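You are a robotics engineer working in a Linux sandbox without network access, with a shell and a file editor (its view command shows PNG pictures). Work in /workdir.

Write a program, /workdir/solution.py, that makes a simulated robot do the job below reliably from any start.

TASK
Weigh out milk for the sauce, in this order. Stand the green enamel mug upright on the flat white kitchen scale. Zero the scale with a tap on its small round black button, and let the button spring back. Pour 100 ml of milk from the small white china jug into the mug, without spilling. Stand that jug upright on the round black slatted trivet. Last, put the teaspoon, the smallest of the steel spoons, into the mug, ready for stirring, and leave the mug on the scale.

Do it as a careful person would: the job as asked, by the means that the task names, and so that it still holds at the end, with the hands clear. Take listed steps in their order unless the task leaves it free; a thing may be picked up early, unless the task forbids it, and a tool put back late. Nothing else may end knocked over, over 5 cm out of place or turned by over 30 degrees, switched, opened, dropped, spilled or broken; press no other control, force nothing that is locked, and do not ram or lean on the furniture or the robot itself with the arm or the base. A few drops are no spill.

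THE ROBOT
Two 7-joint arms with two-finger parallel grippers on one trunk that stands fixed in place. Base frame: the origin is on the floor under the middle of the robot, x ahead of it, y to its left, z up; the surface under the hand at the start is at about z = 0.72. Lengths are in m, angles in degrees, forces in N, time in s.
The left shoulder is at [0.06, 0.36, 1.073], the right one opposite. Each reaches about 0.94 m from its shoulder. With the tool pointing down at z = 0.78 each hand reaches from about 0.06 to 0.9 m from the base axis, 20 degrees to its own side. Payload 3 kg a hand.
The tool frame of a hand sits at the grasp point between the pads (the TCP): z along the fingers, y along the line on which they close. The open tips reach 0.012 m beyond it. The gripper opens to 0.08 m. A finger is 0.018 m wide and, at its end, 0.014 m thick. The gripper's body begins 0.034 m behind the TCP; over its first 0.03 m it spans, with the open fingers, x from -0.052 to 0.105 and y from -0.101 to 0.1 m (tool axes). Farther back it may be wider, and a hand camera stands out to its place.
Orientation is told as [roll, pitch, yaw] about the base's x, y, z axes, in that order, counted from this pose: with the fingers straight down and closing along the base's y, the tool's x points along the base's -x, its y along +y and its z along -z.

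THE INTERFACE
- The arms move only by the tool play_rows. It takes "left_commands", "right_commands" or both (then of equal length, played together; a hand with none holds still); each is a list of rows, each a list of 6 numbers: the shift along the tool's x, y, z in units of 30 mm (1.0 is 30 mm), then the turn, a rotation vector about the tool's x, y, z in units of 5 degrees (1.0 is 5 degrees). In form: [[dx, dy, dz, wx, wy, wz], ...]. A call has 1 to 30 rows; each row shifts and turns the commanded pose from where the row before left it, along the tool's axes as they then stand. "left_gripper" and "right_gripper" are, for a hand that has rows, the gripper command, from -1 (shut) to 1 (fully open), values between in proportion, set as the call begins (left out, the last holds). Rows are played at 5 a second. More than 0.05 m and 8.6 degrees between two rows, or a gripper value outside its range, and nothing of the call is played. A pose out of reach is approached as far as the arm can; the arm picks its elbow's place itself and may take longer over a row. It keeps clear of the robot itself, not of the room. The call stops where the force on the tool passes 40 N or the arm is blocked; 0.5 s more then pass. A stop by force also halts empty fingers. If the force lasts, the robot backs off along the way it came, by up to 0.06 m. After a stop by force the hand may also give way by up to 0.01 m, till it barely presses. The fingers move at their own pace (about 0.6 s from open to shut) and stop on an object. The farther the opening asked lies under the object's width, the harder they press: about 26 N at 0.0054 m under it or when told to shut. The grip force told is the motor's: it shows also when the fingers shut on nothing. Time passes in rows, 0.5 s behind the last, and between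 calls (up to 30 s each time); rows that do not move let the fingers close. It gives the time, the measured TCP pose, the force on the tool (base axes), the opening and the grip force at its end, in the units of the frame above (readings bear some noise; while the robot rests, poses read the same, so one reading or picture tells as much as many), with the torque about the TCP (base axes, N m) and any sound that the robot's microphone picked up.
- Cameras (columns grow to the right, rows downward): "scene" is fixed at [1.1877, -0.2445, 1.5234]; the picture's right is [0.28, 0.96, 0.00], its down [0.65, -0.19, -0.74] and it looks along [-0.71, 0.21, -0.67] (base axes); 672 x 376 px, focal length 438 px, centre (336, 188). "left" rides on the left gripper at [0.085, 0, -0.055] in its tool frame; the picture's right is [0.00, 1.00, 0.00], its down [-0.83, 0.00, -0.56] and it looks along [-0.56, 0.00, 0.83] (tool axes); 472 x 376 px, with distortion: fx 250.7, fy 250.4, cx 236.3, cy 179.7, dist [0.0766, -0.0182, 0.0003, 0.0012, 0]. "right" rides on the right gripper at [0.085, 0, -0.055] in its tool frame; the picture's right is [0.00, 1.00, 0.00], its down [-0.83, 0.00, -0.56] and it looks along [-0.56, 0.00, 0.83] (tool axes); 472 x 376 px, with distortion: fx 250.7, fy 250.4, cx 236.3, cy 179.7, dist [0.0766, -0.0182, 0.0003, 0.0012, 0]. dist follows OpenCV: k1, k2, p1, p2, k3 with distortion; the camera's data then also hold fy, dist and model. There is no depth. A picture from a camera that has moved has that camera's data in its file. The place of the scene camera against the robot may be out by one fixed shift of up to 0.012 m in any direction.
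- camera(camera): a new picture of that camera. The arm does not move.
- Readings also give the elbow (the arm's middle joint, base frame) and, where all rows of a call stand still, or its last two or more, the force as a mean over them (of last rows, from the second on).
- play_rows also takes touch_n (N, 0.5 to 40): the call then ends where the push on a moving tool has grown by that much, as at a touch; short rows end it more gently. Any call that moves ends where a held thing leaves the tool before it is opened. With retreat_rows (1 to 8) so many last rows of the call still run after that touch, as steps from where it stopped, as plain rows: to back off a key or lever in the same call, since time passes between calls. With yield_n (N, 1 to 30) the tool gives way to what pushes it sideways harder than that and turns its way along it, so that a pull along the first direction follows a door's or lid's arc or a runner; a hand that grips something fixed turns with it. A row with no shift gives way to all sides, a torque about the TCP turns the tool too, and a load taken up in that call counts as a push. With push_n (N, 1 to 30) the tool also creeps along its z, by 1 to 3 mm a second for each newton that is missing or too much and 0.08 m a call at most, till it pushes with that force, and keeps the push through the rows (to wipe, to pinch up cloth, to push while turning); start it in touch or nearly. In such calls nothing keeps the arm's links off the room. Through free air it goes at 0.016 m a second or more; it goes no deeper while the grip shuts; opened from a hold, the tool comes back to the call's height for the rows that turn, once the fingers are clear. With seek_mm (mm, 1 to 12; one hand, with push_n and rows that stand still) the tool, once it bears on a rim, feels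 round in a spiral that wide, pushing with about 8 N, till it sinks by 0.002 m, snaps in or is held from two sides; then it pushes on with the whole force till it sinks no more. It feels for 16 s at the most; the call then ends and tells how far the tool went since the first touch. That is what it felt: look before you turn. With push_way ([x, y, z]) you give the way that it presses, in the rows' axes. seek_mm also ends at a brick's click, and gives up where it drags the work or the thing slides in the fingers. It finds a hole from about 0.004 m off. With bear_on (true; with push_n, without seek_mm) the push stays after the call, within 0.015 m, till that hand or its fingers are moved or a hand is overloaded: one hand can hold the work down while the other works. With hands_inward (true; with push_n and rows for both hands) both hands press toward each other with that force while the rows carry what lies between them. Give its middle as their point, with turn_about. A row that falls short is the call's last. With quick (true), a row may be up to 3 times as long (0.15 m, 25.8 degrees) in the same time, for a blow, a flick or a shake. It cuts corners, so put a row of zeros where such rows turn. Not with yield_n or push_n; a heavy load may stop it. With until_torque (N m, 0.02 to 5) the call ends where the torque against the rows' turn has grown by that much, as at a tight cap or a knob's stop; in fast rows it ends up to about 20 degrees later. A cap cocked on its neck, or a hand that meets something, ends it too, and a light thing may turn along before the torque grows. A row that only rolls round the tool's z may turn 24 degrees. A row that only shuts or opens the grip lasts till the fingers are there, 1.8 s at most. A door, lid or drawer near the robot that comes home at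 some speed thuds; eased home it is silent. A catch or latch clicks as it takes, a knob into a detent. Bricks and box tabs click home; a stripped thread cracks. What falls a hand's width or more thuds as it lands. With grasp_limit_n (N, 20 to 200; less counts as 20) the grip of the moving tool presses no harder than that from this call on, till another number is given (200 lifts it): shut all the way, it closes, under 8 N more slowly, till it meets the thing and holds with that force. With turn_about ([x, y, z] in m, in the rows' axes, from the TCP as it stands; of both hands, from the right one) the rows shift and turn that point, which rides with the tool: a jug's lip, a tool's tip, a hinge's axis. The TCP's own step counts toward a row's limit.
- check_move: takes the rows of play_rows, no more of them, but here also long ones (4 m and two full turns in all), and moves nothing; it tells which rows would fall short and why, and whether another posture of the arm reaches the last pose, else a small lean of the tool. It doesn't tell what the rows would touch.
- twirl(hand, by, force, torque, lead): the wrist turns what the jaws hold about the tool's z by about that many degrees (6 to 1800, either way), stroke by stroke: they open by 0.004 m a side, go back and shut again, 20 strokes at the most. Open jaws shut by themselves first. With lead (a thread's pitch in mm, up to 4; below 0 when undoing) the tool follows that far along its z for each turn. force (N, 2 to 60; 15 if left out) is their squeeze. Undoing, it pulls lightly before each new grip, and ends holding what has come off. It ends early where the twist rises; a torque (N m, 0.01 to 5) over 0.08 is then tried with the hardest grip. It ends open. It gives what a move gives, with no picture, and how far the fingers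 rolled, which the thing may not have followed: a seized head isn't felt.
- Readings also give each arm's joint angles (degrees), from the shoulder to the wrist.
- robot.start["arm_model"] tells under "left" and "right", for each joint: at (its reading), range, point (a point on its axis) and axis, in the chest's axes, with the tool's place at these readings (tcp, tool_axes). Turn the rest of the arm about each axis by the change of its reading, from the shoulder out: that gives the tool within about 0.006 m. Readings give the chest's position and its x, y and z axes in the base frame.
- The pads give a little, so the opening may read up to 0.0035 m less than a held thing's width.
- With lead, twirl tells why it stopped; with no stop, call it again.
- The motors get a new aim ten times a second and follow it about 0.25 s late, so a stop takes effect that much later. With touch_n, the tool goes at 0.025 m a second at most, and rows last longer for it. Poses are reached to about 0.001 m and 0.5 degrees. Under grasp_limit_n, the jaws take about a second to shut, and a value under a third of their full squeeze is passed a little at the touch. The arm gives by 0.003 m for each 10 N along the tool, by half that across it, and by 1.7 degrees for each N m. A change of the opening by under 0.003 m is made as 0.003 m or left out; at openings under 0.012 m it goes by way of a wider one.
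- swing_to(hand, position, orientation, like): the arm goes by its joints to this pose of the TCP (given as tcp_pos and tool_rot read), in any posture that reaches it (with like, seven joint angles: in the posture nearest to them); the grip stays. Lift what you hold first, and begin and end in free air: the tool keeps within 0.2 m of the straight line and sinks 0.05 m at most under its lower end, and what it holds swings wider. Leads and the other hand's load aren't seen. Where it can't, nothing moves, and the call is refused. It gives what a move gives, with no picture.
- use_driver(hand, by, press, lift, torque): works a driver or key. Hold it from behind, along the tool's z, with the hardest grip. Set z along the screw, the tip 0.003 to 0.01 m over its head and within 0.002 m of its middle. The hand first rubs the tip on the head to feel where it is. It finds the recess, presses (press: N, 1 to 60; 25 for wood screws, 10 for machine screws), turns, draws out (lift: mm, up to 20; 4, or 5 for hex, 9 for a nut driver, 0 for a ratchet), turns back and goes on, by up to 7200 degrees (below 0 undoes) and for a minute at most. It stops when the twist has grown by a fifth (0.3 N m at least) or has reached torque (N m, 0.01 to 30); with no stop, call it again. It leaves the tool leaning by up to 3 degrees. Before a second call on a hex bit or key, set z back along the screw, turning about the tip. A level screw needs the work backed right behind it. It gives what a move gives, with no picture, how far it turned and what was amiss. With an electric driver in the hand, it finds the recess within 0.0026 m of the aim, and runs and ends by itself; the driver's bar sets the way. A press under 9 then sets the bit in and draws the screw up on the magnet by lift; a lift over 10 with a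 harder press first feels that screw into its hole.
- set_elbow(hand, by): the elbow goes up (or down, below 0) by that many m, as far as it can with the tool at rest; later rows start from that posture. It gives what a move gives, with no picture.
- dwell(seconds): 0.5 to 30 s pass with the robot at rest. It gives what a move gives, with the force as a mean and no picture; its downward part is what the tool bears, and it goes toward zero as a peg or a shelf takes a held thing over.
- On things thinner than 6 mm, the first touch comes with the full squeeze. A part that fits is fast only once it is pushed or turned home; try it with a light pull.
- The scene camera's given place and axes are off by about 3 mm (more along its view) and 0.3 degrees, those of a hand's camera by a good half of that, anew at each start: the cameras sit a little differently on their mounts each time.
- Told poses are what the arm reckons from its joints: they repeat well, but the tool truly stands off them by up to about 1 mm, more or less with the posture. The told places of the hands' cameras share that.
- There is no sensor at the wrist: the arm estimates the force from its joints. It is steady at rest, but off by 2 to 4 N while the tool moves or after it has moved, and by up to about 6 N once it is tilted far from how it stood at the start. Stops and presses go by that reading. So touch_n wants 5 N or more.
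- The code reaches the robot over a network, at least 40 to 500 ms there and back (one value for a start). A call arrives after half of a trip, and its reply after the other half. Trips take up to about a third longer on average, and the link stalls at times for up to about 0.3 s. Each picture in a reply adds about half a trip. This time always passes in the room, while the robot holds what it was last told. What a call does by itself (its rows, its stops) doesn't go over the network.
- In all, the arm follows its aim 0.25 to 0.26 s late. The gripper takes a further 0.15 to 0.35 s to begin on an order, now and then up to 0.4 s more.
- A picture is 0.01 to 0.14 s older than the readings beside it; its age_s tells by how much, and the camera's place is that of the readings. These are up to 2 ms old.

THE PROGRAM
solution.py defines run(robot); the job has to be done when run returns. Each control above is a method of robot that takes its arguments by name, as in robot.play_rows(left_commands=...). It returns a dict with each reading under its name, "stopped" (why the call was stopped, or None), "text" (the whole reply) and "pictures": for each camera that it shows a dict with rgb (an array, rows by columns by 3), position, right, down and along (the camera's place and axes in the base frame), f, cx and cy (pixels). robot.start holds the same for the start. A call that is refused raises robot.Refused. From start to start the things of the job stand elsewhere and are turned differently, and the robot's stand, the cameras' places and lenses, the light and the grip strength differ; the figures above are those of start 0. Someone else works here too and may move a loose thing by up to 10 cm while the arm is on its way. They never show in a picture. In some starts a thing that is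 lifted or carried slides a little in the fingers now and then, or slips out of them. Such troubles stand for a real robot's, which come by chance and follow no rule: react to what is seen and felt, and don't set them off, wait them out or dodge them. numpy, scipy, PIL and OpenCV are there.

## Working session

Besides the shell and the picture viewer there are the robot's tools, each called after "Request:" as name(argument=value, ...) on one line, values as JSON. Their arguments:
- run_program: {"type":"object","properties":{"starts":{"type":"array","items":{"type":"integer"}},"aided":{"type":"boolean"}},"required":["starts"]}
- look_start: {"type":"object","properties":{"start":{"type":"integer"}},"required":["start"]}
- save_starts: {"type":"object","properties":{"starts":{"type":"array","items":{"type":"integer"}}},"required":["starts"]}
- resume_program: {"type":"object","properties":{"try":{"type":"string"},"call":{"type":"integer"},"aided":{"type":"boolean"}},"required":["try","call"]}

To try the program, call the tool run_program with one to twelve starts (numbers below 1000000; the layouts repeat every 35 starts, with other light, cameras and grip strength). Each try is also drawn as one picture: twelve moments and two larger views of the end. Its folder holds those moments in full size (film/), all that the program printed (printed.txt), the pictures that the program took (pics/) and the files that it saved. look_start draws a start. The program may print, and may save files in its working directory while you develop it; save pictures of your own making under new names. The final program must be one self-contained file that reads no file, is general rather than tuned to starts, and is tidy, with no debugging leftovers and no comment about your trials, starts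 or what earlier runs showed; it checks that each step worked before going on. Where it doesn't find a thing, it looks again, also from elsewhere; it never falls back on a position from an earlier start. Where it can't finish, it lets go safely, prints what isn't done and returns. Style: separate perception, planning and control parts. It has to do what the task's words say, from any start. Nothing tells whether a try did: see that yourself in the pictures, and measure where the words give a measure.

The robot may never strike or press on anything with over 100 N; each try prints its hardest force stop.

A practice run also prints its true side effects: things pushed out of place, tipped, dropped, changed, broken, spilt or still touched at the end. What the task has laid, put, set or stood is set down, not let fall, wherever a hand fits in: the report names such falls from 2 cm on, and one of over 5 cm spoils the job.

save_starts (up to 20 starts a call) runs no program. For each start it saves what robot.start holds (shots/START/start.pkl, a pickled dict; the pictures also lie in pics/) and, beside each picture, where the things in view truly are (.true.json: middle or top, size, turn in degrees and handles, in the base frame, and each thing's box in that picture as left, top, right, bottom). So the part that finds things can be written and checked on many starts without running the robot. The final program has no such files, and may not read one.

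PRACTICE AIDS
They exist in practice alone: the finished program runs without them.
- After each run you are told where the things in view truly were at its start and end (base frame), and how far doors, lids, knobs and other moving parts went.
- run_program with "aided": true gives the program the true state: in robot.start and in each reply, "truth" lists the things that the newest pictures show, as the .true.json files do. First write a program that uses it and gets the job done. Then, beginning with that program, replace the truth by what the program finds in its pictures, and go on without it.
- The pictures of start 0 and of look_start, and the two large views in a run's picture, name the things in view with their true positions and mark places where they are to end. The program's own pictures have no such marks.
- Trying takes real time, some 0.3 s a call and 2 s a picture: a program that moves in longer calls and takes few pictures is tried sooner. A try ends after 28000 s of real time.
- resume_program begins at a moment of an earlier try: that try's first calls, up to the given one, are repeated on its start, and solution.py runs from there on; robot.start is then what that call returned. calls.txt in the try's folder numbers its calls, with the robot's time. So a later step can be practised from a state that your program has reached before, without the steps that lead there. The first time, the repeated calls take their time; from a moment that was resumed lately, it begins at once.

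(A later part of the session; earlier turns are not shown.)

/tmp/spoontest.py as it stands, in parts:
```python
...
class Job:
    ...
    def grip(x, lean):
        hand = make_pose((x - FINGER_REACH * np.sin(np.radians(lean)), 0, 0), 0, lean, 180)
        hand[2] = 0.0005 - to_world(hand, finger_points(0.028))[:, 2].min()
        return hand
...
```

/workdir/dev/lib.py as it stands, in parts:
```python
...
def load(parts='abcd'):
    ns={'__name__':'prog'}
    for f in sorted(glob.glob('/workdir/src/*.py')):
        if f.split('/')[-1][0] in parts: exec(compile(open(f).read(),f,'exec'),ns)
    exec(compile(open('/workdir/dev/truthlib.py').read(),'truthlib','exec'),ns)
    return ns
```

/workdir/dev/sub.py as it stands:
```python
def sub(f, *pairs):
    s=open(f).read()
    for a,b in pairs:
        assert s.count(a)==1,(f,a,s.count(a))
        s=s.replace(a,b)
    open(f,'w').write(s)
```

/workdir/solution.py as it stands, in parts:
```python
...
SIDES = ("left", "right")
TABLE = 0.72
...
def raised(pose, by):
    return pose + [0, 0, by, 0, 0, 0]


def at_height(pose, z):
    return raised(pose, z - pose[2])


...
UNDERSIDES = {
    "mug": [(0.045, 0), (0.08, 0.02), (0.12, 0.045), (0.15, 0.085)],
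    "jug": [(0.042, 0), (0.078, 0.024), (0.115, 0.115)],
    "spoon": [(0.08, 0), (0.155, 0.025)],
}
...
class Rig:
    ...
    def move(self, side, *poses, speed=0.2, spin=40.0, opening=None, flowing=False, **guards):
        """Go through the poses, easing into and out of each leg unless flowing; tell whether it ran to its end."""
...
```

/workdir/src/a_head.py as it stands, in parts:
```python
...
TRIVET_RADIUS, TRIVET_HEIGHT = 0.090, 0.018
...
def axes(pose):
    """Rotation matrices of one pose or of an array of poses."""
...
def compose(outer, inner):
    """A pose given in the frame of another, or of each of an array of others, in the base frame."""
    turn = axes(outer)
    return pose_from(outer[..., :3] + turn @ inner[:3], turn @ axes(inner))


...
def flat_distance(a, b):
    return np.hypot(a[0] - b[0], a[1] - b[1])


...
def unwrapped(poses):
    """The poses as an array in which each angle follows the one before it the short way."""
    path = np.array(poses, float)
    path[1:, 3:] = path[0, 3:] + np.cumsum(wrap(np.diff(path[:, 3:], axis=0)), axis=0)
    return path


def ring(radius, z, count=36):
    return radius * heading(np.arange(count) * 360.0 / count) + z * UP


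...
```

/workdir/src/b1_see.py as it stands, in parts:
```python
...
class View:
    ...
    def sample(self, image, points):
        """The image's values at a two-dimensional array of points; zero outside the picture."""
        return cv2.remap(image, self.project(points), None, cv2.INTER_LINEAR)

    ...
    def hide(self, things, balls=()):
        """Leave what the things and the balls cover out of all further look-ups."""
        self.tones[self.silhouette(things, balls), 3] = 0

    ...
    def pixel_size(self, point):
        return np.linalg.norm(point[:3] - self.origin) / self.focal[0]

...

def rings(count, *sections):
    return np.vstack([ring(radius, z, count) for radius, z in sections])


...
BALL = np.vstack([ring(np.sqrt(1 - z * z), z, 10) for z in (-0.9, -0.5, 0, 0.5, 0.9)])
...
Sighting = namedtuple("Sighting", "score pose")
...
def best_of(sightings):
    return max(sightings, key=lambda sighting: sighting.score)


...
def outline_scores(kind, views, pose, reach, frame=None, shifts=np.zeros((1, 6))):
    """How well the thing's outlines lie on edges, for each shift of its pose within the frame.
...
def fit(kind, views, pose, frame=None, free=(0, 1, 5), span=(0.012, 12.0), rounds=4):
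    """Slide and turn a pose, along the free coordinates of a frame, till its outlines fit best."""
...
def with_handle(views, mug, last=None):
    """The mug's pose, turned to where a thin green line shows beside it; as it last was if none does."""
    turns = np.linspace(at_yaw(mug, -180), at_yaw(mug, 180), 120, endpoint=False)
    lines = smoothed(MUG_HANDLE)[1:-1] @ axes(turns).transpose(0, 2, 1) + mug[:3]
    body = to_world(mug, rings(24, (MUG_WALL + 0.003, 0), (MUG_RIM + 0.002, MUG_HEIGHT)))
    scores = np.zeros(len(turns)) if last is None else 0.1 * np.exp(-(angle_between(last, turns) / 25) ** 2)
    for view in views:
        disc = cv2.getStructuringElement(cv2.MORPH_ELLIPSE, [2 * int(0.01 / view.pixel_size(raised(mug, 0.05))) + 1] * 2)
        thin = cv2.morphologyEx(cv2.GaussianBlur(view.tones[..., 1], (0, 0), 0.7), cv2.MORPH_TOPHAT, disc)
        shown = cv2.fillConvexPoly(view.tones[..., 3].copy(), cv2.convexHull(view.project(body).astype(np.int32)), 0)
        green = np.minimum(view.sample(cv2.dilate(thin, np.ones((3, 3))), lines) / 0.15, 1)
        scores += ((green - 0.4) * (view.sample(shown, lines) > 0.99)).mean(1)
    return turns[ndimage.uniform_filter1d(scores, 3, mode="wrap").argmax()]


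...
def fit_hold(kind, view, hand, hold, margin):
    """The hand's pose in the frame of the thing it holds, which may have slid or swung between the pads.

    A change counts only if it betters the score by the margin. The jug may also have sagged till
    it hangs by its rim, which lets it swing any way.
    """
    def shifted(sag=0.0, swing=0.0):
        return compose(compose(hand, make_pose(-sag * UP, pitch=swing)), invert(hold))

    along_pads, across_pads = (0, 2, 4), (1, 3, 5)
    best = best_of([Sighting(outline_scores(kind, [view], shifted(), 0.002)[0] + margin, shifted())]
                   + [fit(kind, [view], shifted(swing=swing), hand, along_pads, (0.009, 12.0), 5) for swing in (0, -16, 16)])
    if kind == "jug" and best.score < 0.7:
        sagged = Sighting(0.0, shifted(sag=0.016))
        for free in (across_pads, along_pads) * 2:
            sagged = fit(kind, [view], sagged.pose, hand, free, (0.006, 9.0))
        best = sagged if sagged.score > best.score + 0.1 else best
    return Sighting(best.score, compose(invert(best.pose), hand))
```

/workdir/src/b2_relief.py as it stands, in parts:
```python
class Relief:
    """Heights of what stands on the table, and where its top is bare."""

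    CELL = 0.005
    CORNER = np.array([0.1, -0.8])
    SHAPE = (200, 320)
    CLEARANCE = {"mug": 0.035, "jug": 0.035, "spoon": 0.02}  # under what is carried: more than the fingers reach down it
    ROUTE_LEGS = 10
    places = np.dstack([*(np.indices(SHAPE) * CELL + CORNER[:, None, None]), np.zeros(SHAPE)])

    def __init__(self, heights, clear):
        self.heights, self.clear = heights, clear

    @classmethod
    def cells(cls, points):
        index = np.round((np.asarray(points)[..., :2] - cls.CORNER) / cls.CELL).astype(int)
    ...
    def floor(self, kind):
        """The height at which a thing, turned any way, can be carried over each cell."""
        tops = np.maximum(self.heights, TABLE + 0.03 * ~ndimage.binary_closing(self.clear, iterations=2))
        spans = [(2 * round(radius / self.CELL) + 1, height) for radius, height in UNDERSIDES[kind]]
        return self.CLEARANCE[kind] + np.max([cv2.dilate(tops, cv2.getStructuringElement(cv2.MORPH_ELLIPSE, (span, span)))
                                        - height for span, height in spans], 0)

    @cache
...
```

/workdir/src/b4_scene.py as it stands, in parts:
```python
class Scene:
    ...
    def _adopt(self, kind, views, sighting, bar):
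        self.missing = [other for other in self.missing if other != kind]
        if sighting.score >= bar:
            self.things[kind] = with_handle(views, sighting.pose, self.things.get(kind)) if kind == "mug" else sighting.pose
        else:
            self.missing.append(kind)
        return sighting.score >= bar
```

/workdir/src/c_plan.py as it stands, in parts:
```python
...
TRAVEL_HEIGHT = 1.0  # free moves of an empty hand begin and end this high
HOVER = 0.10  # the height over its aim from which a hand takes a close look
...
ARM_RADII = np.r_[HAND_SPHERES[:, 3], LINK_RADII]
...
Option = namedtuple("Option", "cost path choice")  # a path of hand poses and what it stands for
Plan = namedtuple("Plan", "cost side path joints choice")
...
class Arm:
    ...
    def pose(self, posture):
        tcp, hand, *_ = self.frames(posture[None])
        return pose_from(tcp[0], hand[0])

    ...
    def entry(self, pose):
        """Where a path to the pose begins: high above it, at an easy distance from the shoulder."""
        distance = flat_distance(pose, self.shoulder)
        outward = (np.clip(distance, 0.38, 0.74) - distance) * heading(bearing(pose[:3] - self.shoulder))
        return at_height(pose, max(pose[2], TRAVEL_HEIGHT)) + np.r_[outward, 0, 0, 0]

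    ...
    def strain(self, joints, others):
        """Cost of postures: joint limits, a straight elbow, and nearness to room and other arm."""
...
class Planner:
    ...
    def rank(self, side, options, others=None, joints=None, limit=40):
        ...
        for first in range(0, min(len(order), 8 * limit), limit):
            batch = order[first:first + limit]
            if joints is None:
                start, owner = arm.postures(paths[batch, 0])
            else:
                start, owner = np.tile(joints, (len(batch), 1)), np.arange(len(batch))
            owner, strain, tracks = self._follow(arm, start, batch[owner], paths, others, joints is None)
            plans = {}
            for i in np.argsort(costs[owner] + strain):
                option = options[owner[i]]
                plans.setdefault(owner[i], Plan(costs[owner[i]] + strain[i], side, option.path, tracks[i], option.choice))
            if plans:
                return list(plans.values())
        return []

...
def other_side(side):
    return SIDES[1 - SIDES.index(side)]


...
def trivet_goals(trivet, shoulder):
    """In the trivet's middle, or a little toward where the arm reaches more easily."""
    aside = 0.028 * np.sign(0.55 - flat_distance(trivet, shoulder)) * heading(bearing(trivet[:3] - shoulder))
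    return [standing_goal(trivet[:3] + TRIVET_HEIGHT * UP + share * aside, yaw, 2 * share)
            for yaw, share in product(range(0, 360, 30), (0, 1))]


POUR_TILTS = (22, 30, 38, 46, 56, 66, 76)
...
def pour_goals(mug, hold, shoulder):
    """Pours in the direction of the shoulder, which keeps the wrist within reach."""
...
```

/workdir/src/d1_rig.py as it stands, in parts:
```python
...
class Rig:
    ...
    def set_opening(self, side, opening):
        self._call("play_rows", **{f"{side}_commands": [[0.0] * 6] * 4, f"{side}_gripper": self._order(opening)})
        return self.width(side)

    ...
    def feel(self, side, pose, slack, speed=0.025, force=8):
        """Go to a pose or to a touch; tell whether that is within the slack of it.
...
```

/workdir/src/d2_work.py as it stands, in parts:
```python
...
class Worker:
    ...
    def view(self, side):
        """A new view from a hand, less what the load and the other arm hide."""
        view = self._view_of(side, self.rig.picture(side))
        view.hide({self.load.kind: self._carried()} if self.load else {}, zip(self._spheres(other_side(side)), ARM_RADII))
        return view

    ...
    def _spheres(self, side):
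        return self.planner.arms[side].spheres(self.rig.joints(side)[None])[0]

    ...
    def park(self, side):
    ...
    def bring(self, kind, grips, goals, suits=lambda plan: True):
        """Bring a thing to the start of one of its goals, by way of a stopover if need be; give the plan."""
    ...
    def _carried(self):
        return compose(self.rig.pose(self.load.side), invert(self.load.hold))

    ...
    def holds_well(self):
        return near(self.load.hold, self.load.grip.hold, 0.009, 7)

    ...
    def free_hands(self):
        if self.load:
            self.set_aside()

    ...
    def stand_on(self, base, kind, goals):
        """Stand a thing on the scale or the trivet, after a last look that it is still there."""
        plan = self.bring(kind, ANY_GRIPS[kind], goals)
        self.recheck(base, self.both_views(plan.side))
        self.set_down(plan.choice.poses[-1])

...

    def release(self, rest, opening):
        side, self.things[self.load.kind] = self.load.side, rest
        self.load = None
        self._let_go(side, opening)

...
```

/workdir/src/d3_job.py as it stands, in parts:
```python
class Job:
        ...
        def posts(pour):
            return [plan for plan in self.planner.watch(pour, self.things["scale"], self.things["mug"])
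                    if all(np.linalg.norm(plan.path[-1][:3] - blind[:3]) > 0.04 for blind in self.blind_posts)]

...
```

```bash
cd /workdir; cat src/d3_job.py; cat dev/wrap.py
```

```text
class Job:
    """The steps of the job, each checked before the next begins."""

    ATTEMPTS = 10
    ENOUGH = MILK_GRAMS - 3
    GRAMS_PER_DEGREE = 5.5  # the most that a degree of tilt lets out
    RUN_ON = 2.0  # s for which milk goes on running at a steady tilt
    CUT_OFF = 0.8  # s from a picture till tilting back has stopped the flow

    def __init__(self, robot):
        self.worker, self.display = Worker(robot), Display()
        self.rig, self.planner, self.scene = self.worker.rig, self.worker.planner, self.worker.scene
        self.things = self.scene.things
        self.tap_force = 7.0
        self.milk = 0
        self.blind_posts = []  # places from which the display could not be read
        self.spoon_given = False
        self.steps = {"stand the mug on the scale": self.stand_mug, "zero the scale": self.zero_scale,
                      "pour 100 ml of milk": self.pour_milk, "stand the jug on the trivet": self.stand_jug,
                      "put the teaspoon into the mug": self.put_spoon, "see that all is in place": self.check_all}

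    def do(self):
        self.worker.calibrate()
        for name, step in list(self.steps.items()):
            self._persist(step)
            del self.steps[name]
            print("Done:", name)

    def _persist(self, step):
        for _ in range(self.ATTEMPTS):
            try:
                self.worker.find_missing()
                return step()
            except Setback as setback:
                print(f"Trying again: {setback}.")
        raise Unfinished("it went wrong too often")

    def clear_hands(self):
        """Set down whatever is still held and take both hands away."""
        for _ in range(3):
            with suppress(Setback, Unfinished):
                self.worker.free_hands()
        if self.worker.load:
            side, _, grip, *_ = self.worker.load
            self.rig.move(side, at_height(self.rig.aims[side], TABLE), speed=0.025, touch_n=8)
            self.worker.release(None, grip.opening)
        for side in SIDES:
            self.worker.park(side)

    def _weigh(self):
        """Read the scale aslant, clear of the ceiling's glare, and see that the mug is where it was."""
        for view in self.worker.views_of(to_world(self.things["scale"], [-0.02, 0, 0.03]), slant=40):
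            self.worker.confirm("scale", view)
            self.worker.confirm("mug", view)
            grams = self.display.read(view, self.things["scale"])
            if grams is not None:
                return grams
        raise Setback("the scale's display cannot be read")

    def _weigh_mug(self, distance=0.018, angle=35):
        """Stand the mug on the scale, unless it is that near its place there, and read the scale."""
        goals = mug_goals(self.things["scale"], self.planner.shoulders)
        if self.worker.load or not any(near(self.things["mug"], goal.poses[-1], distance, angle) for goal in goals):
            self.worker.stand_on("scale", "mug", lambda *_: goals)
        return self._weigh()

    def stand_mug(self):
        if self._weigh_mug() < 20:
            raise Setback("the scale does not bear the mug")

    def zero_scale(self):
        self._weigh_mug()
        relief, planned = self.scene.relief(), self.things["scale"]
        plan = self.worker.enter(sorted((plan for side in SIDES for plan in self.planner.tap(side, planned, relief)),
                                        key=lambda plan: plan.cost))
        side, touch = plan.side, compose(invert(planned), plan.path[-1])
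        self.rig.move(side, raised(plan.path[-1], HOVER), opening=0)
        view = self.worker.view(side)
        self.worker.confirm("scale", view)
        self.worker.recheck("mug", [view])
        if self.rig.feel(side, raised(compose(self.things["scale"], touch), 0.007), 0.004):
            self.rig.tap(side, 0.018, self.tap_force)
        self.rig.move(side, raised(self.rig.aims[side], HOVER - 0.01), speed=0.1)
        if abs(self._weigh()) > 1:
            self.tap_force = min(self.tap_force + 4, 24)
            raise Setback("the scale does not show zero")

    def pour_milk(self):
        def goals(side, hold):
            arm = self.planner.arms[side]
            far = arm.stretch(make_pose(self.things["trivet"][:3] + 0.15 * UP)) > Planner.MAX_STRETCH
            return [goal._replace(cost=goal.cost + 3 * far) for goal in pour_goals(self.things["mug"], hold, arm.shoulder)]

        def posts(pour):
            return [plan for plan in self.planner.watch(pour, self.things["scale"], self.things["mug"])
                    if all(np.linalg.norm(plan.path[-1][:3] - blind[:3]) > 0.04 for blind in self.blind_posts)]

        self.worker.free_hands()
        self.milk = self._weigh_mug()
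        if self.milk < self.ENOUGH:
            pour = self.worker.bring("jug", jug_grips, goals, suits=lambda plan: self.worker.holds_well() and posts(plan))
            while self.milk < self.ENOUGH:
                post = self.worker.enter(posts(pour))
                try:
                    self.rig.move(post.side, *post.path[1:], speed=0.12, opening=FULL_OPENING)
                    if not self._pour_watched(pour.choice.poses[0], post.side):
                        self.blind_posts.append(post.path[-1])
                finally:
                    self.rig.move(post.side, *post.path[1::-1], speed=0.12)
                    self.worker.park(post.side)

    def _pour_watched(self, ready, observer):
        """Pour till the scale shows enough, and right the jug; tell whether the scale could be read."""
        if not self._read_milk(observer):
            return False
        tilt = POUR_TILTS[0]
        try:
            while self.milk < self.ENOUGH:
                for tilt in self._tilts(observer, tilt):
                    self._tilt_jug(ready[5], tilt, 12)
                    if not self.worker.holds_well():
                        raise Setback("the jug has slid in the fingers")
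                tilt = max(tilt - 10, POUR_TILTS[0])
                self._tilt_jug(ready[5], tilt, 30)
                self.rig.wait(1.5)
                if not self._read_milk(observer):
                    return False
            return True
        finally:
            if self.worker.load:
                self._tilt_jug(ready[5], POUR_TILTS[0], 30)
                self.worker.move_load(compose(ready, self.worker.load.hold), spin=20)

    def _tilts(self, observer, tilt):
        """The tilts to go through, in steps that shrink as the scale nears the mark."""
        readings = [(self.rig.time(), self.milk)]
        while tilt <= MAX_TILT:
            yield tilt
            if not (self._read_milk(observer) or self._read_milk(observer)):
                return
            readings.append((self.rig.time(), self.milk))
            seconds, grams = np.subtract(readings[-1], readings[-2])
            rate = max(0.0, grams / seconds)
            if self.milk + rate * self.CUT_OFF >= MILK_GRAMS - 1.5:
                return
            step = 0.7 * (MILK_GRAMS - self.milk - rate * self.RUN_ON) / self.GRAMS_PER_DEGREE
            tilt += np.clip(step, 0.5 if rate == 0 else 0, 3)
        raise Unfinished("the jug has run dry")

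    def _tilt_jug(self, yaw, tilt, spin):
        side, _, _, hold, *_ = self.worker.load
        now = compose(self.rig.aims[side], invert(hold))[4]
        tilts = [step for step in POUR_TILTS if min(now, tilt) + 3 < step < max(now, tilt) - 3][::1 if tilt > now else -1]
        path = [compose(pour_pose(self.things["mug"], yaw, step, hold), hold) for step in tilts + [tilt]]
        self.worker.move_load(*path, speed=0.06, spin=spin)

    def _read_milk(self, observer):
        """See that the mug is in place and update the weight of the milk; tell whether it was legible."""
        view = self.worker.view(observer)
        if self.scene.in_place("mug", view) is False:
            self.scene.missing.append("mug")
            raise Setback("the mug is not under the jug")
        grams = self.display.read(view, self.things["scale"])
        if grams is None or not -3 <= grams - self.milk <= 35:
            return False
        self.milk = grams
        return True

    def stand_jug(self):
        trivet = self.things["trivet"]
        if self.worker.load or flat_distance(self.things["jug"], trivet) > TRIVET_RADIUS - 0.04:
            self.worker.stand_on("trivet", "jug", lambda side, _: trivet_goals(trivet, self.planner.arms[side].shoulder))

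    def put_spoon(self):
        self.worker.free_hands()
        self._weigh_mug(0.07, 180)
        if not self.spoon_given:
            mug = self.things["mug"]
            clearing = self.scene.relief(without="spoon").clearing("spoon", mug[:3])
            plan = self.worker.bring("spoon", spoon_grips, lambda side, hold: spoon_goals(mug, hold, clearing))
            try:
                self._lower_spoon(plan.side, *plan.choice.poses[1:])
            except Setback:
                if self.worker.load or flat_distance(self.things["spoon"], mug) > MUG_WALL:
                    raise
                self.scene.missing.remove("spoon")  # it slipped out over the mug's mouth
            self.spoon_given = True
        if self._weigh() < self.milk + 5:
            self.spoon_given = False
            self.scene.missing.append("spoon")
            raise Setback("the scale does not bear the spoon")

    def _lower_spoon(self, side, above, rest):
        hand_above, hand_at_rest = compose(np.array([above, rest]), self.worker.load.hold)
        self.worker.move_load(hand_above, speed=0.2)
        self.worker.recheck("mug", self.worker.both_views(side))
        if not self.rig.feel(side, hand_at_rest, 0.035, force=6):
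            self.worker.move_load(hand_above)
            raise Setback("the spoon did not go into the mug")
        self.worker.release(rest, SPOON_RELEASE)

    def check_all(self):
        self.worker.free_hands()
        self.stand_jug()
        for view in self.worker.views_of(self.things["jug"][:3] + 0.05 * UP):
            self.worker.recheck("trivet", [view])
            return self.worker.confirm("jug", view)
        raise Setback("the jug cannot be seen")


def run(robot):
    job = Job(robot)
    try:
        job.do()
    except Exception as reason:  # whatever ends the job, the hands are still cleared
        print(f"Stopped: {reason}. Not done: {'; '.join(job.steps)}.")
    job.clear_hands()


# ---------------------------------------------------------------- development logging
import pickle, time as _time, traceback, builtins
np.set_printoptions(precision=4, suppress=True, linewidth=250)
MAXCALLS = 600
Job.ATTEMPTS = 7
_LOG, _META, _S = [], [], {"n": 0, "truth": {}, "t": 0, "tag": ""}


def log(*a):
    _LOG.append(f"[{_S['n']:3d} {_S['t']:6.1f}] " + " ".join(str(x) for x in a))


def print(*a):
    log("PRINT", *a)
    if not str(a[0]).startswith("Done"):
        builtins.print(f"[{_S['n']}]", *a)


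def _true(kind):
    t = _S["truth"].get(TRUE_NAMES[kind])
    if t is None:
        return None
    try:
        return true_jug(t) if kind == "jug" and t.get("tilt", 0) > 0.5 and "handles" in t else true_pose(_S["truth"], kind)
    except Exception:
        return None


def _err(kind, pose):
    t = _true(kind)
    if t is None or pose is None:
        return "notruth"
    return f"err {((pose[:3] - t[:3]) * 1000).round(1)} {wrap(pose[3:] - t[3:]).round(1)} tilt {_S['truth'][TRUE_NAMES[kind]].get('tilt')}"


_call0 = Rig._call
def _call(self, control, **k):
    _S["n"] += 1
    if _S["n"] == MAXCALLS:
        raise Unfinished("DEV call cap")
    try:
        r = _call0(self, control, **k)
    except Exception as e:
        log(control, "REFUSED", str(e)[:300])
        raise
    _S["t"] = self.readings["t"]
    side = k.get("hand") or k.get("camera") or ("left" if "left_commands" in k else "right")
    if control == "camera":
        _S["truth"] = {}
        for t in r.get("truth") or []:
            if "centre" in t or t["name"] not in _S["truth"]:
                _S["truth"][t["name"]] = t
        _META.append({"n": _S["n"], "side": side, "pic": {a: b for a, b in r["pictures"][side].items() if a != "rgb"},
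                      "pose": self.pose(side), "width": self.width(side), "truth": _S["truth"],
                      "poses": {s: self.pose(s) for s in SIDES}, "joints": {s: self.joints(s) for s in SIDES},
                      "things": dict(_S["job"].things) if "job" in _S else {}, "load": _S["job"].worker.load and tuple(map(lambda x: tuple(x) if isinstance(x, Grip) else x, _S["job"].worker.load))})
        log("camera", side)
    else:
        extra = {a: b for a, b in k.items() if "commands" not in a and a not in ("position", "orientation", "like", "hand")}
        log(control, side, len(k.get(side + "_commands", [])), extra, "->", self.pose(side).round(4).tolist(), "w", self.width(side), "g", self.readings[side + "_grasp_force"],
            "F", self.readings[side + "_force"], "q", np.degrees(self.joints(side)).round().astype(int).tolist(),
            ("STOP " + str(r["stopped"])[:150]) if r["stopped"] else "", *[f"{a}={r[a]}" for a in r if "sound" in a and r[a]])
    return r
Rig._call = _call

_move0 = Rig.move
def _move(self, side, *poses, **k):
    ok = _move0(self, side, *poses, **k)
    if not ok:
        log("  move short", (self.pose(side) - poses[-1]).round(4))
    return ok
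Rig.move = _move

_adopt0 = Scene._adopt
def _adopt(self, kind, views, s, bar):
    ok = _adopt0(self, kind, views, s, bar)
    pose = self.things[kind] if ok else s.pose
    log("  SEE", kind, round(float(s.score), 2), pose.round(4), _err(kind, pose))
    return ok
Scene._adopt = _adopt

_hold0 = fit_hold
def fit_hold(kind, view, hand, hold, margin):
    s = _hold0(kind, view, hand, hold, margin)
    log("  HOLD", kind, round(float(s.score), 2), s.pose.round(4), _err(kind, compose(hand, invert(s.pose))))
    return s

_inpl0 = Scene.in_place
def _inpl(self, kind, view):
    r = _inpl0(self, kind, view)
    log("  INPLACE", kind, r, np.round(glimpse(kind, view, self.things[kind]), 2), _err(kind, self.things[kind]))
    return r
Scene.in_place = _inpl

_read0 = Display.read
def _read(self, view, scale):
    g = _read0(self, view, scale)
    log("  READ", g)
    return g
Display.read = _read

_enter0 = Worker.enter
def _enter(self, plans):
    p = _enter0(self, plans)
    log("  PLAN", p.side, round(p.cost, 1), "of", len(plans), p.choice.hand.round(3) if isinstance(p.choice, Grip) else "", np.degrees(p.joints[0]).round())
    return p
Worker.enter = _enter

_init0 = Job.__init__
def _init(self, robot):
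    _S["job"] = self
    _init0(self, robot)
Job.__init__ = _init

_do0 = Job.do
def _do(self):
    try:
        _do0(self)
    except Unfinished:
        raise
    except Exception:
        builtins.print(traceback.format_exc()[-1500:]); log(traceback.format_exc())
        raise
Job.do = _do

_run0 = run
def run(robot):
    t0 = _time.process_time()
    try:
        _run0(robot)
    except Exception:
        builtins.print(traceback.format_exc()[-1500:]); log(traceback.format_exc())
    finally:
        builtins.print("left:", list(_S["job"].steps), "milk", _S["job"].milk, "t", _S["t"], "calls", _S["n"], "cpu", round(_time.process_time() - t0))
        open("log.txt", "w").write("\n".join(_LOG) + "\n")
        pickle.dump(_META, open("meta.pkl", "wb"))
```

```bash
cd /workdir; cat > /tmp/e1.py <<'EOF'
import sys; sys.path.insert(0,'dev')
from sub import sub
sub('src/b2_relief.py',
("""    CLEARANCE = {"mug": 0.035, "jug": 0.035, "spoon": 0.02}  # under what is carried: more than the fingers reach down it
""","""    CLEARANCE = {"mug": 0.035, "jug": 0.035, "spoon": 0.02}  # the room left under a carried thing
"""),
("""        spans = [(2 * round(radius / self.CELL) + 1, height) for radius, height in UNDERSIDES[kind]]
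        return self.CLEARANCE[kind] + np.max([cv2.dilate(tops, cv2.getStructuringElement(cv2.MORPH_ELLIPSE, (span, span)))
                                        - height for span, height in spans], 0)
""","""        floors = [cv2.dilate(tops, disc(round(radius / self.CELL))) - height for radius, height in UNDERSIDES[kind]]
        return np.max(floors, 0) + self.CLEARANCE[kind]
"""))
sub('src/b1_see.py',
("""        disc = cv2.getStructuringElement(cv2.MORPH_ELLIPSE, [2 * int(0.01 / view.pixel_size(raised(mug, 0.05))) + 1] * 2)
        thin = cv2.morphologyEx(cv2.GaussianBlur(view.tones[..., 1], (0, 0), 0.7), cv2.MORPH_TOPHAT, disc)
""","""        widest = disc(int(0.01 / view.pixel_size(raised(mug, 0.05))))
        thin = cv2.morphologyEx(cv2.GaussianBlur(view.tones[..., 1], (0, 0), 0.7), cv2.MORPH_TOPHAT, widest)
"""),
("""def rings(count, *sections):
""","""def disc(radius):
    return cv2.getStructuringElement(cv2.MORPH_ELLIPSE, (2 * radius + 1, 2 * radius + 1))


def rings(count, *sections):
"""))
sub('src/d3_job.py',
("""        for _ in range(3):
            with suppress(Setback, Unfinished):
                self.worker.free_hands()
        if self.worker.load:
            side, _, grip, *_ = self.worker.load
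            self.rig.move(side, at_height(self.rig.aims[side], TABLE), speed=0.025, touch_n=8)
            self.worker.release(None, grip.opening)
        for side in SIDES:
            self.worker.park(side)
""","""        hindrances = (Setback, Unfinished, self.rig.robot.Refused)
        for _ in range(3):
            with suppress(*hindrances):
                self.worker.free_hands()
        if self.worker.load:
            with suppress(*hindrances):
                self.worker.put_down_here()
        for side in SIDES:
            with suppress(*hindrances):
                self.worker.park(side)
"""))
sub('src/d2_work.py',
("""    def release(self, rest, opening):
""","""    def put_down_here(self):
        \"\"\"Lower the load onto whatever is under it, and let go.\"\"\"
        side, _, grip, *_ = self.load
        self.rig.move(side, at_height(self.rig.aims[side], TABLE), speed=0.025, touch_n=8)
        self.release(self._carried(), grip.opening)

    def release(self, rest, opening):
"""))
EOF
python /tmp/e1.py; ./build.sh dev; awk 'length>120' src/*.py | wc -l;  awk 'length>120 {print FILENAME": "FNR": "length}' src/*.py; python -m pyflakes solution.py 2>&1 | head
```

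```text
2139 solution.py
15
src/b1_see.py: 51: 122
src/b1_see.py: 116: 121
src/b1_see.py: 334: 122
src/b1_see.py: 367: 125
src/b4_scene.py: 65: 124
src/c_plan.py: 180: 122
src/c_plan.py: 247: 124
src/d2_work.py: 38: 122
src/d2_work.py: 107: 122
src/d2_work.py: 180: 121
src/d2_work.py: 267: 123
src/d3_job.py: 95: 123
src/d3_job.py: 104: 122
src/d3_job.py: 156: 122
src/d3_job.py: 175: 121
python3.13: No module named pyflakes
```

```bash
cd /workdir; awk 'length>120 {print FILENAME": "FNR": "$0}' src/*.py
```

```text
src/b1_see.py: 51:         shapes += [[centre + radius * BALL] for centre, radius in balls if (centre - self.origin) @ self.axes[2] > radius]
src/b1_see.py: 116:     blob = np.array([(x, y, z) for x, z in half_thickness * ring(1, 0, 12)[:, :2] for y in (-half_width, half_width, 0)])
src/b1_see.py: 334:             showing = [view for view in views if view.sample(view.tones, place + ring(0.03, 0.02, 6)[None])[..., 3].any()]
src/b1_see.py: 367:                    + [fit(kind, [view], shifted(swing=swing), hand, along_pads, (0.009, 12.0), 5) for swing in (0, -16, 16)])
src/b4_scene.py: 65:             self.things[kind] = with_handle(views, sighting.pose, self.things.get(kind)) if kind == "mug" else sighting.pose
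src/c_plan.py: 180:                 plans.setdefault(owner[i], Plan(costs[owner[i]] + strain[i], side, option.path, tracks[i], option.choice))
src/c_plan.py: 247:                 options += [Option(grip.cost + cost, unwrapped([*approach.path, *path]), grip) for cost, path, _ in carries]
src/d2_work.py: 38:         view.hide({self.load.kind: self._carried()} if self.load else {}, zip(self._spheres(other_side(side)), ARM_RADII))
src/d2_work.py: 107:             self.rig.move(side, at_height(pose, min(pose[2] + HOVER, TRAVEL_HEIGHT)), self.planner.arms[side].entry(pose))
src/d2_work.py: 180:         if not (self.rig.feel(side, grasp, 0.004) and grip.widths[0] <= self.rig.set_opening(side, 0) <= grip.widths[1]):
src/d2_work.py: 267:             self.rig.feel(side, compose(raised(rest, 0 if kind == "spoon" else -0.009), hold), 0.015, speed=0.008, force=6)
src/d3_job.py: 95:             return [goal._replace(cost=goal.cost + 3 * far) for goal in pour_goals(self.things["mug"], hold, arm.shoulder)]
src/d3_job.py: 104:             pour = self.worker.bring("jug", jug_grips, goals, suits=lambda plan: self.worker.holds_well() and posts(plan))
src/d3_job.py: 156:         tilts = [step for step in POUR_TILTS if min(now, tilt) + 3 < step < max(now, tilt) - 3][::1 if tilt > now else -1]
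src/d3_job.py: 175:             self.worker.stand_on("trivet", "jug", lambda side, _: trivet_goals(trivet, self.planner.arms[side].shoulder))
```

```bash
cd /workdir; cat > /tmp/e2.py <<'EOF'
import sys; sys.path.insert(0,'dev')
from sub import sub
sub('src/b1_see.py',
("""        shapes += [[centre + radius * BALL] for centre, radius in balls if (centre - self.origin) @ self.axes[2] > radius]
""","""        shapes += [[centre + radius * BALL] for centre, radius in balls
                   if (centre - self.origin) @ self.axes[2] > radius]
"""),
("""    blob = np.array([(x, y, z) for x, z in half_thickness * ring(1, 0, 12)[:, :2] for y in (-half_width, half_width, 0)])
""","""    blob = np.array([(x, y, z) for x, z, _ in ring(half_thickness, 0, 12) for y in (-half_width, half_width, 0)])
"""),
("""            showing = [view for view in views if view.sample(view.tones, place + ring(0.03, 0.02, 6)[None])[..., 3].any()]
""","""            around = place + ring(0.03, 0.02, 6)[None]
            showing = [view for view in views if view.sample(view.tones, around)[..., 3].any()]
"""),
("""    best = best_of([Sighting(outline_scores(kind, [view], shifted(), 0.002)[0] + margin, shifted())]
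                   + [fit(kind, [view], shifted(swing=swing), hand, along_pads, (0.009, 12.0), 5) for swing in (0, -16, 16)])
""","""    unchanged = Sighting(outline_scores(kind, [view], shifted(), 0.002)[0] + margin, shifted())
    changed = [fit(kind, [view], shifted(swing=swing), hand, along_pads, (0.009, 12.0), 5) for swing in (0, -16, 16)]
    best = best_of([unchanged, *changed])
"""))
sub('src/b4_scene.py',
("""        if sighting.score >= bar:
            self.things[kind] = with_handle(views, sighting.pose, self.things.get(kind)) if kind == "mug" else sighting.pose
        else:
            self.missing.append(kind)
        return sighting.score >= bar
""","""        if sighting.score < bar:
            self.missing.append(kind)
            return False
        last = self.things.get(kind)
        self.things[kind] = with_handle(views, sighting.pose, last) if kind == "mug" else sighting.pose
        return True
"""))
sub('src/c_plan.py',
("""            for i in np.argsort(costs[owner] + strain):
                option = options[owner[i]]
                plans.setdefault(owner[i], Plan(costs[owner[i]] + strain[i], side, option.path, tracks[i], option.choice))
""","""            totals = costs[owner] + strain
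            for i in np.argsort(totals):
                _, path, choice = options[owner[i]]
                plans.setdefault(owner[i], Plan(totals[i], side, path, tracks[i], choice))
"""),
("""                options += [Option(grip.cost + cost, unwrapped([*approach.path, *path]), grip) for cost, path, _ in carries]
""","""                options += [Option(grip.cost + cost, unwrapped([*approach.path, *path]), grip)
                            for cost, path, _ in carries]
"""))
sub('src/d2_work.py',
("""        view.hide({self.load.kind: self._carried()} if self.load else {}, zip(self._spheres(other_side(side)), ARM_RADII))
""","""        carried = {self.load.kind: self._carried()} if self.load else {}
        view.hide(carried, zip(self._spheres(other_side(side)), ARM_RADII))
"""),
("""            self.rig.move(side, at_height(pose, min(pose[2] + HOVER, TRAVEL_HEIGHT)), self.planner.arms[side].entry(pose))
""","""            above = at_height(pose, min(pose[2] + HOVER, TRAVEL_HEIGHT))
            self.rig.move(side, above, self.planner.arms[side].entry(pose))
"""),
("""        if not (self.rig.feel(side, grasp, 0.004) and grip.widths[0] <= self.rig.set_opening(side, 0) <= grip.widths[1]):
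""","""        least, most = grip.widths
        if not (self.rig.feel(side, grasp, 0.004) and least <= self.rig.set_opening(side, 0) <= most):
"""),
("""            self.rig.feel(side, compose(raised(rest, 0 if kind == "spoon" else -0.009), hold), 0.015, speed=0.008, force=6)
""","""            lowest = raised(rest, 0 if kind == "spoon" else -0.009)
            self.rig.feel(side, compose(lowest, hold), 0.015, speed=0.008, force=6)
"""))
sub('src/d3_job.py',
("""            return [goal._replace(cost=goal.cost + 3 * far) for goal in pour_goals(self.things["mug"], hold, arm.shoulder)]
""","""            return [goal._replace(cost=goal.cost + 3 * far)
                    for goal in pour_goals(self.things["mug"], hold, arm.shoulder)]
"""),
("""            pour = self.worker.bring("jug", jug_grips, goals, suits=lambda plan: self.worker.holds_well() and posts(plan))
""","""            pour = self.worker.bring("jug", jug_grips, goals, lambda plan: self.worker.holds_well() and posts(plan))
"""),
("""        tilts = [step for step in POUR_TILTS if min(now, tilt) + 3 < step < max(now, tilt) - 3][::1 if tilt > now else -1]
""","""        tilts = sorted((step for step in POUR_TILTS if min(now, tilt) + 3 < step < max(now, tilt) - 3),
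                       reverse=bool(tilt <= now))
"""),
("""        trivet = self.things["trivet"]
        if self.worker.load or flat_distance(self.things["jug"], trivet) > TRIVET_RADIUS - 0.04:
            self.worker.stand_on("trivet", "jug", lambda side, _: trivet_goals(trivet, self.planner.arms[side].shoulder))
""","""        trivet, arms = self.things["trivet"], self.planner.arms
        if self.worker.load or flat_distance(self.things["jug"], trivet) > TRIVET_RADIUS - 0.04:
            self.worker.stand_on("trivet", "jug", lambda side, _: trivet_goals(trivet, arms[side].shoulder))
"""))
EOF
python /tmp/e2.py; ./build.sh dev; awk 'length>120 {print FILENAME": "FNR": "length}' src/*.py; cd /workdir; python -c "import solution"; ls dev
```

```text
2151 solution.py
am.py
base.py
chk.py
data.py
e1.py
e2.py
e3.py
e4.py
kin.py
lg.sh
lib.py
pk.py
runlib.py
s1.py
sheet.py
src_before_B
src_before_C
src_onscale
sub.py
t_aside.py
t_base.py
t_bea.py
t_block.py
t_cam.py
t_col.py
t_disp.py
t_final.py
t_fing.py
t_flaky.py
t_flip.py
t_fp.py
t_gl.py
t_glob.py
t_hand.py
t_handle.py
t_handle2.py
t_hit.py
t_hold.py
t_hold2.py
t_inp.py
t_inp2.py
t_l11.py
t_lens.py
t_m.py
t_mug.py
t_mugset.py
t_mugsurvey.py
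t_mugtrack.py
t_ocr.py
t_ocr2.py
t_onscale.py
t_ov.py
t_pad.py
t_pad2.py
t_pad3.py
t_plan.py
t_rel.py
t_rel2.py
t_rel3.py
t_search.py
t_sg.py
t_sg2.py
t_shape.py
t_shape2.py
t_show.py
t_skew.py
t_slides.py
t_sp.py
t_spoonlog.py
t_spoonset.py
t_spoonvet.py
t_state.py
t_surv.py
t_sw.py
t_sz.py
t_tmp.py
t_track.py
t_trivet.py
t_two.py
t_x.py
tr.py
truthlib.py
wrap.py
x_drop.py
x_resume.py
```

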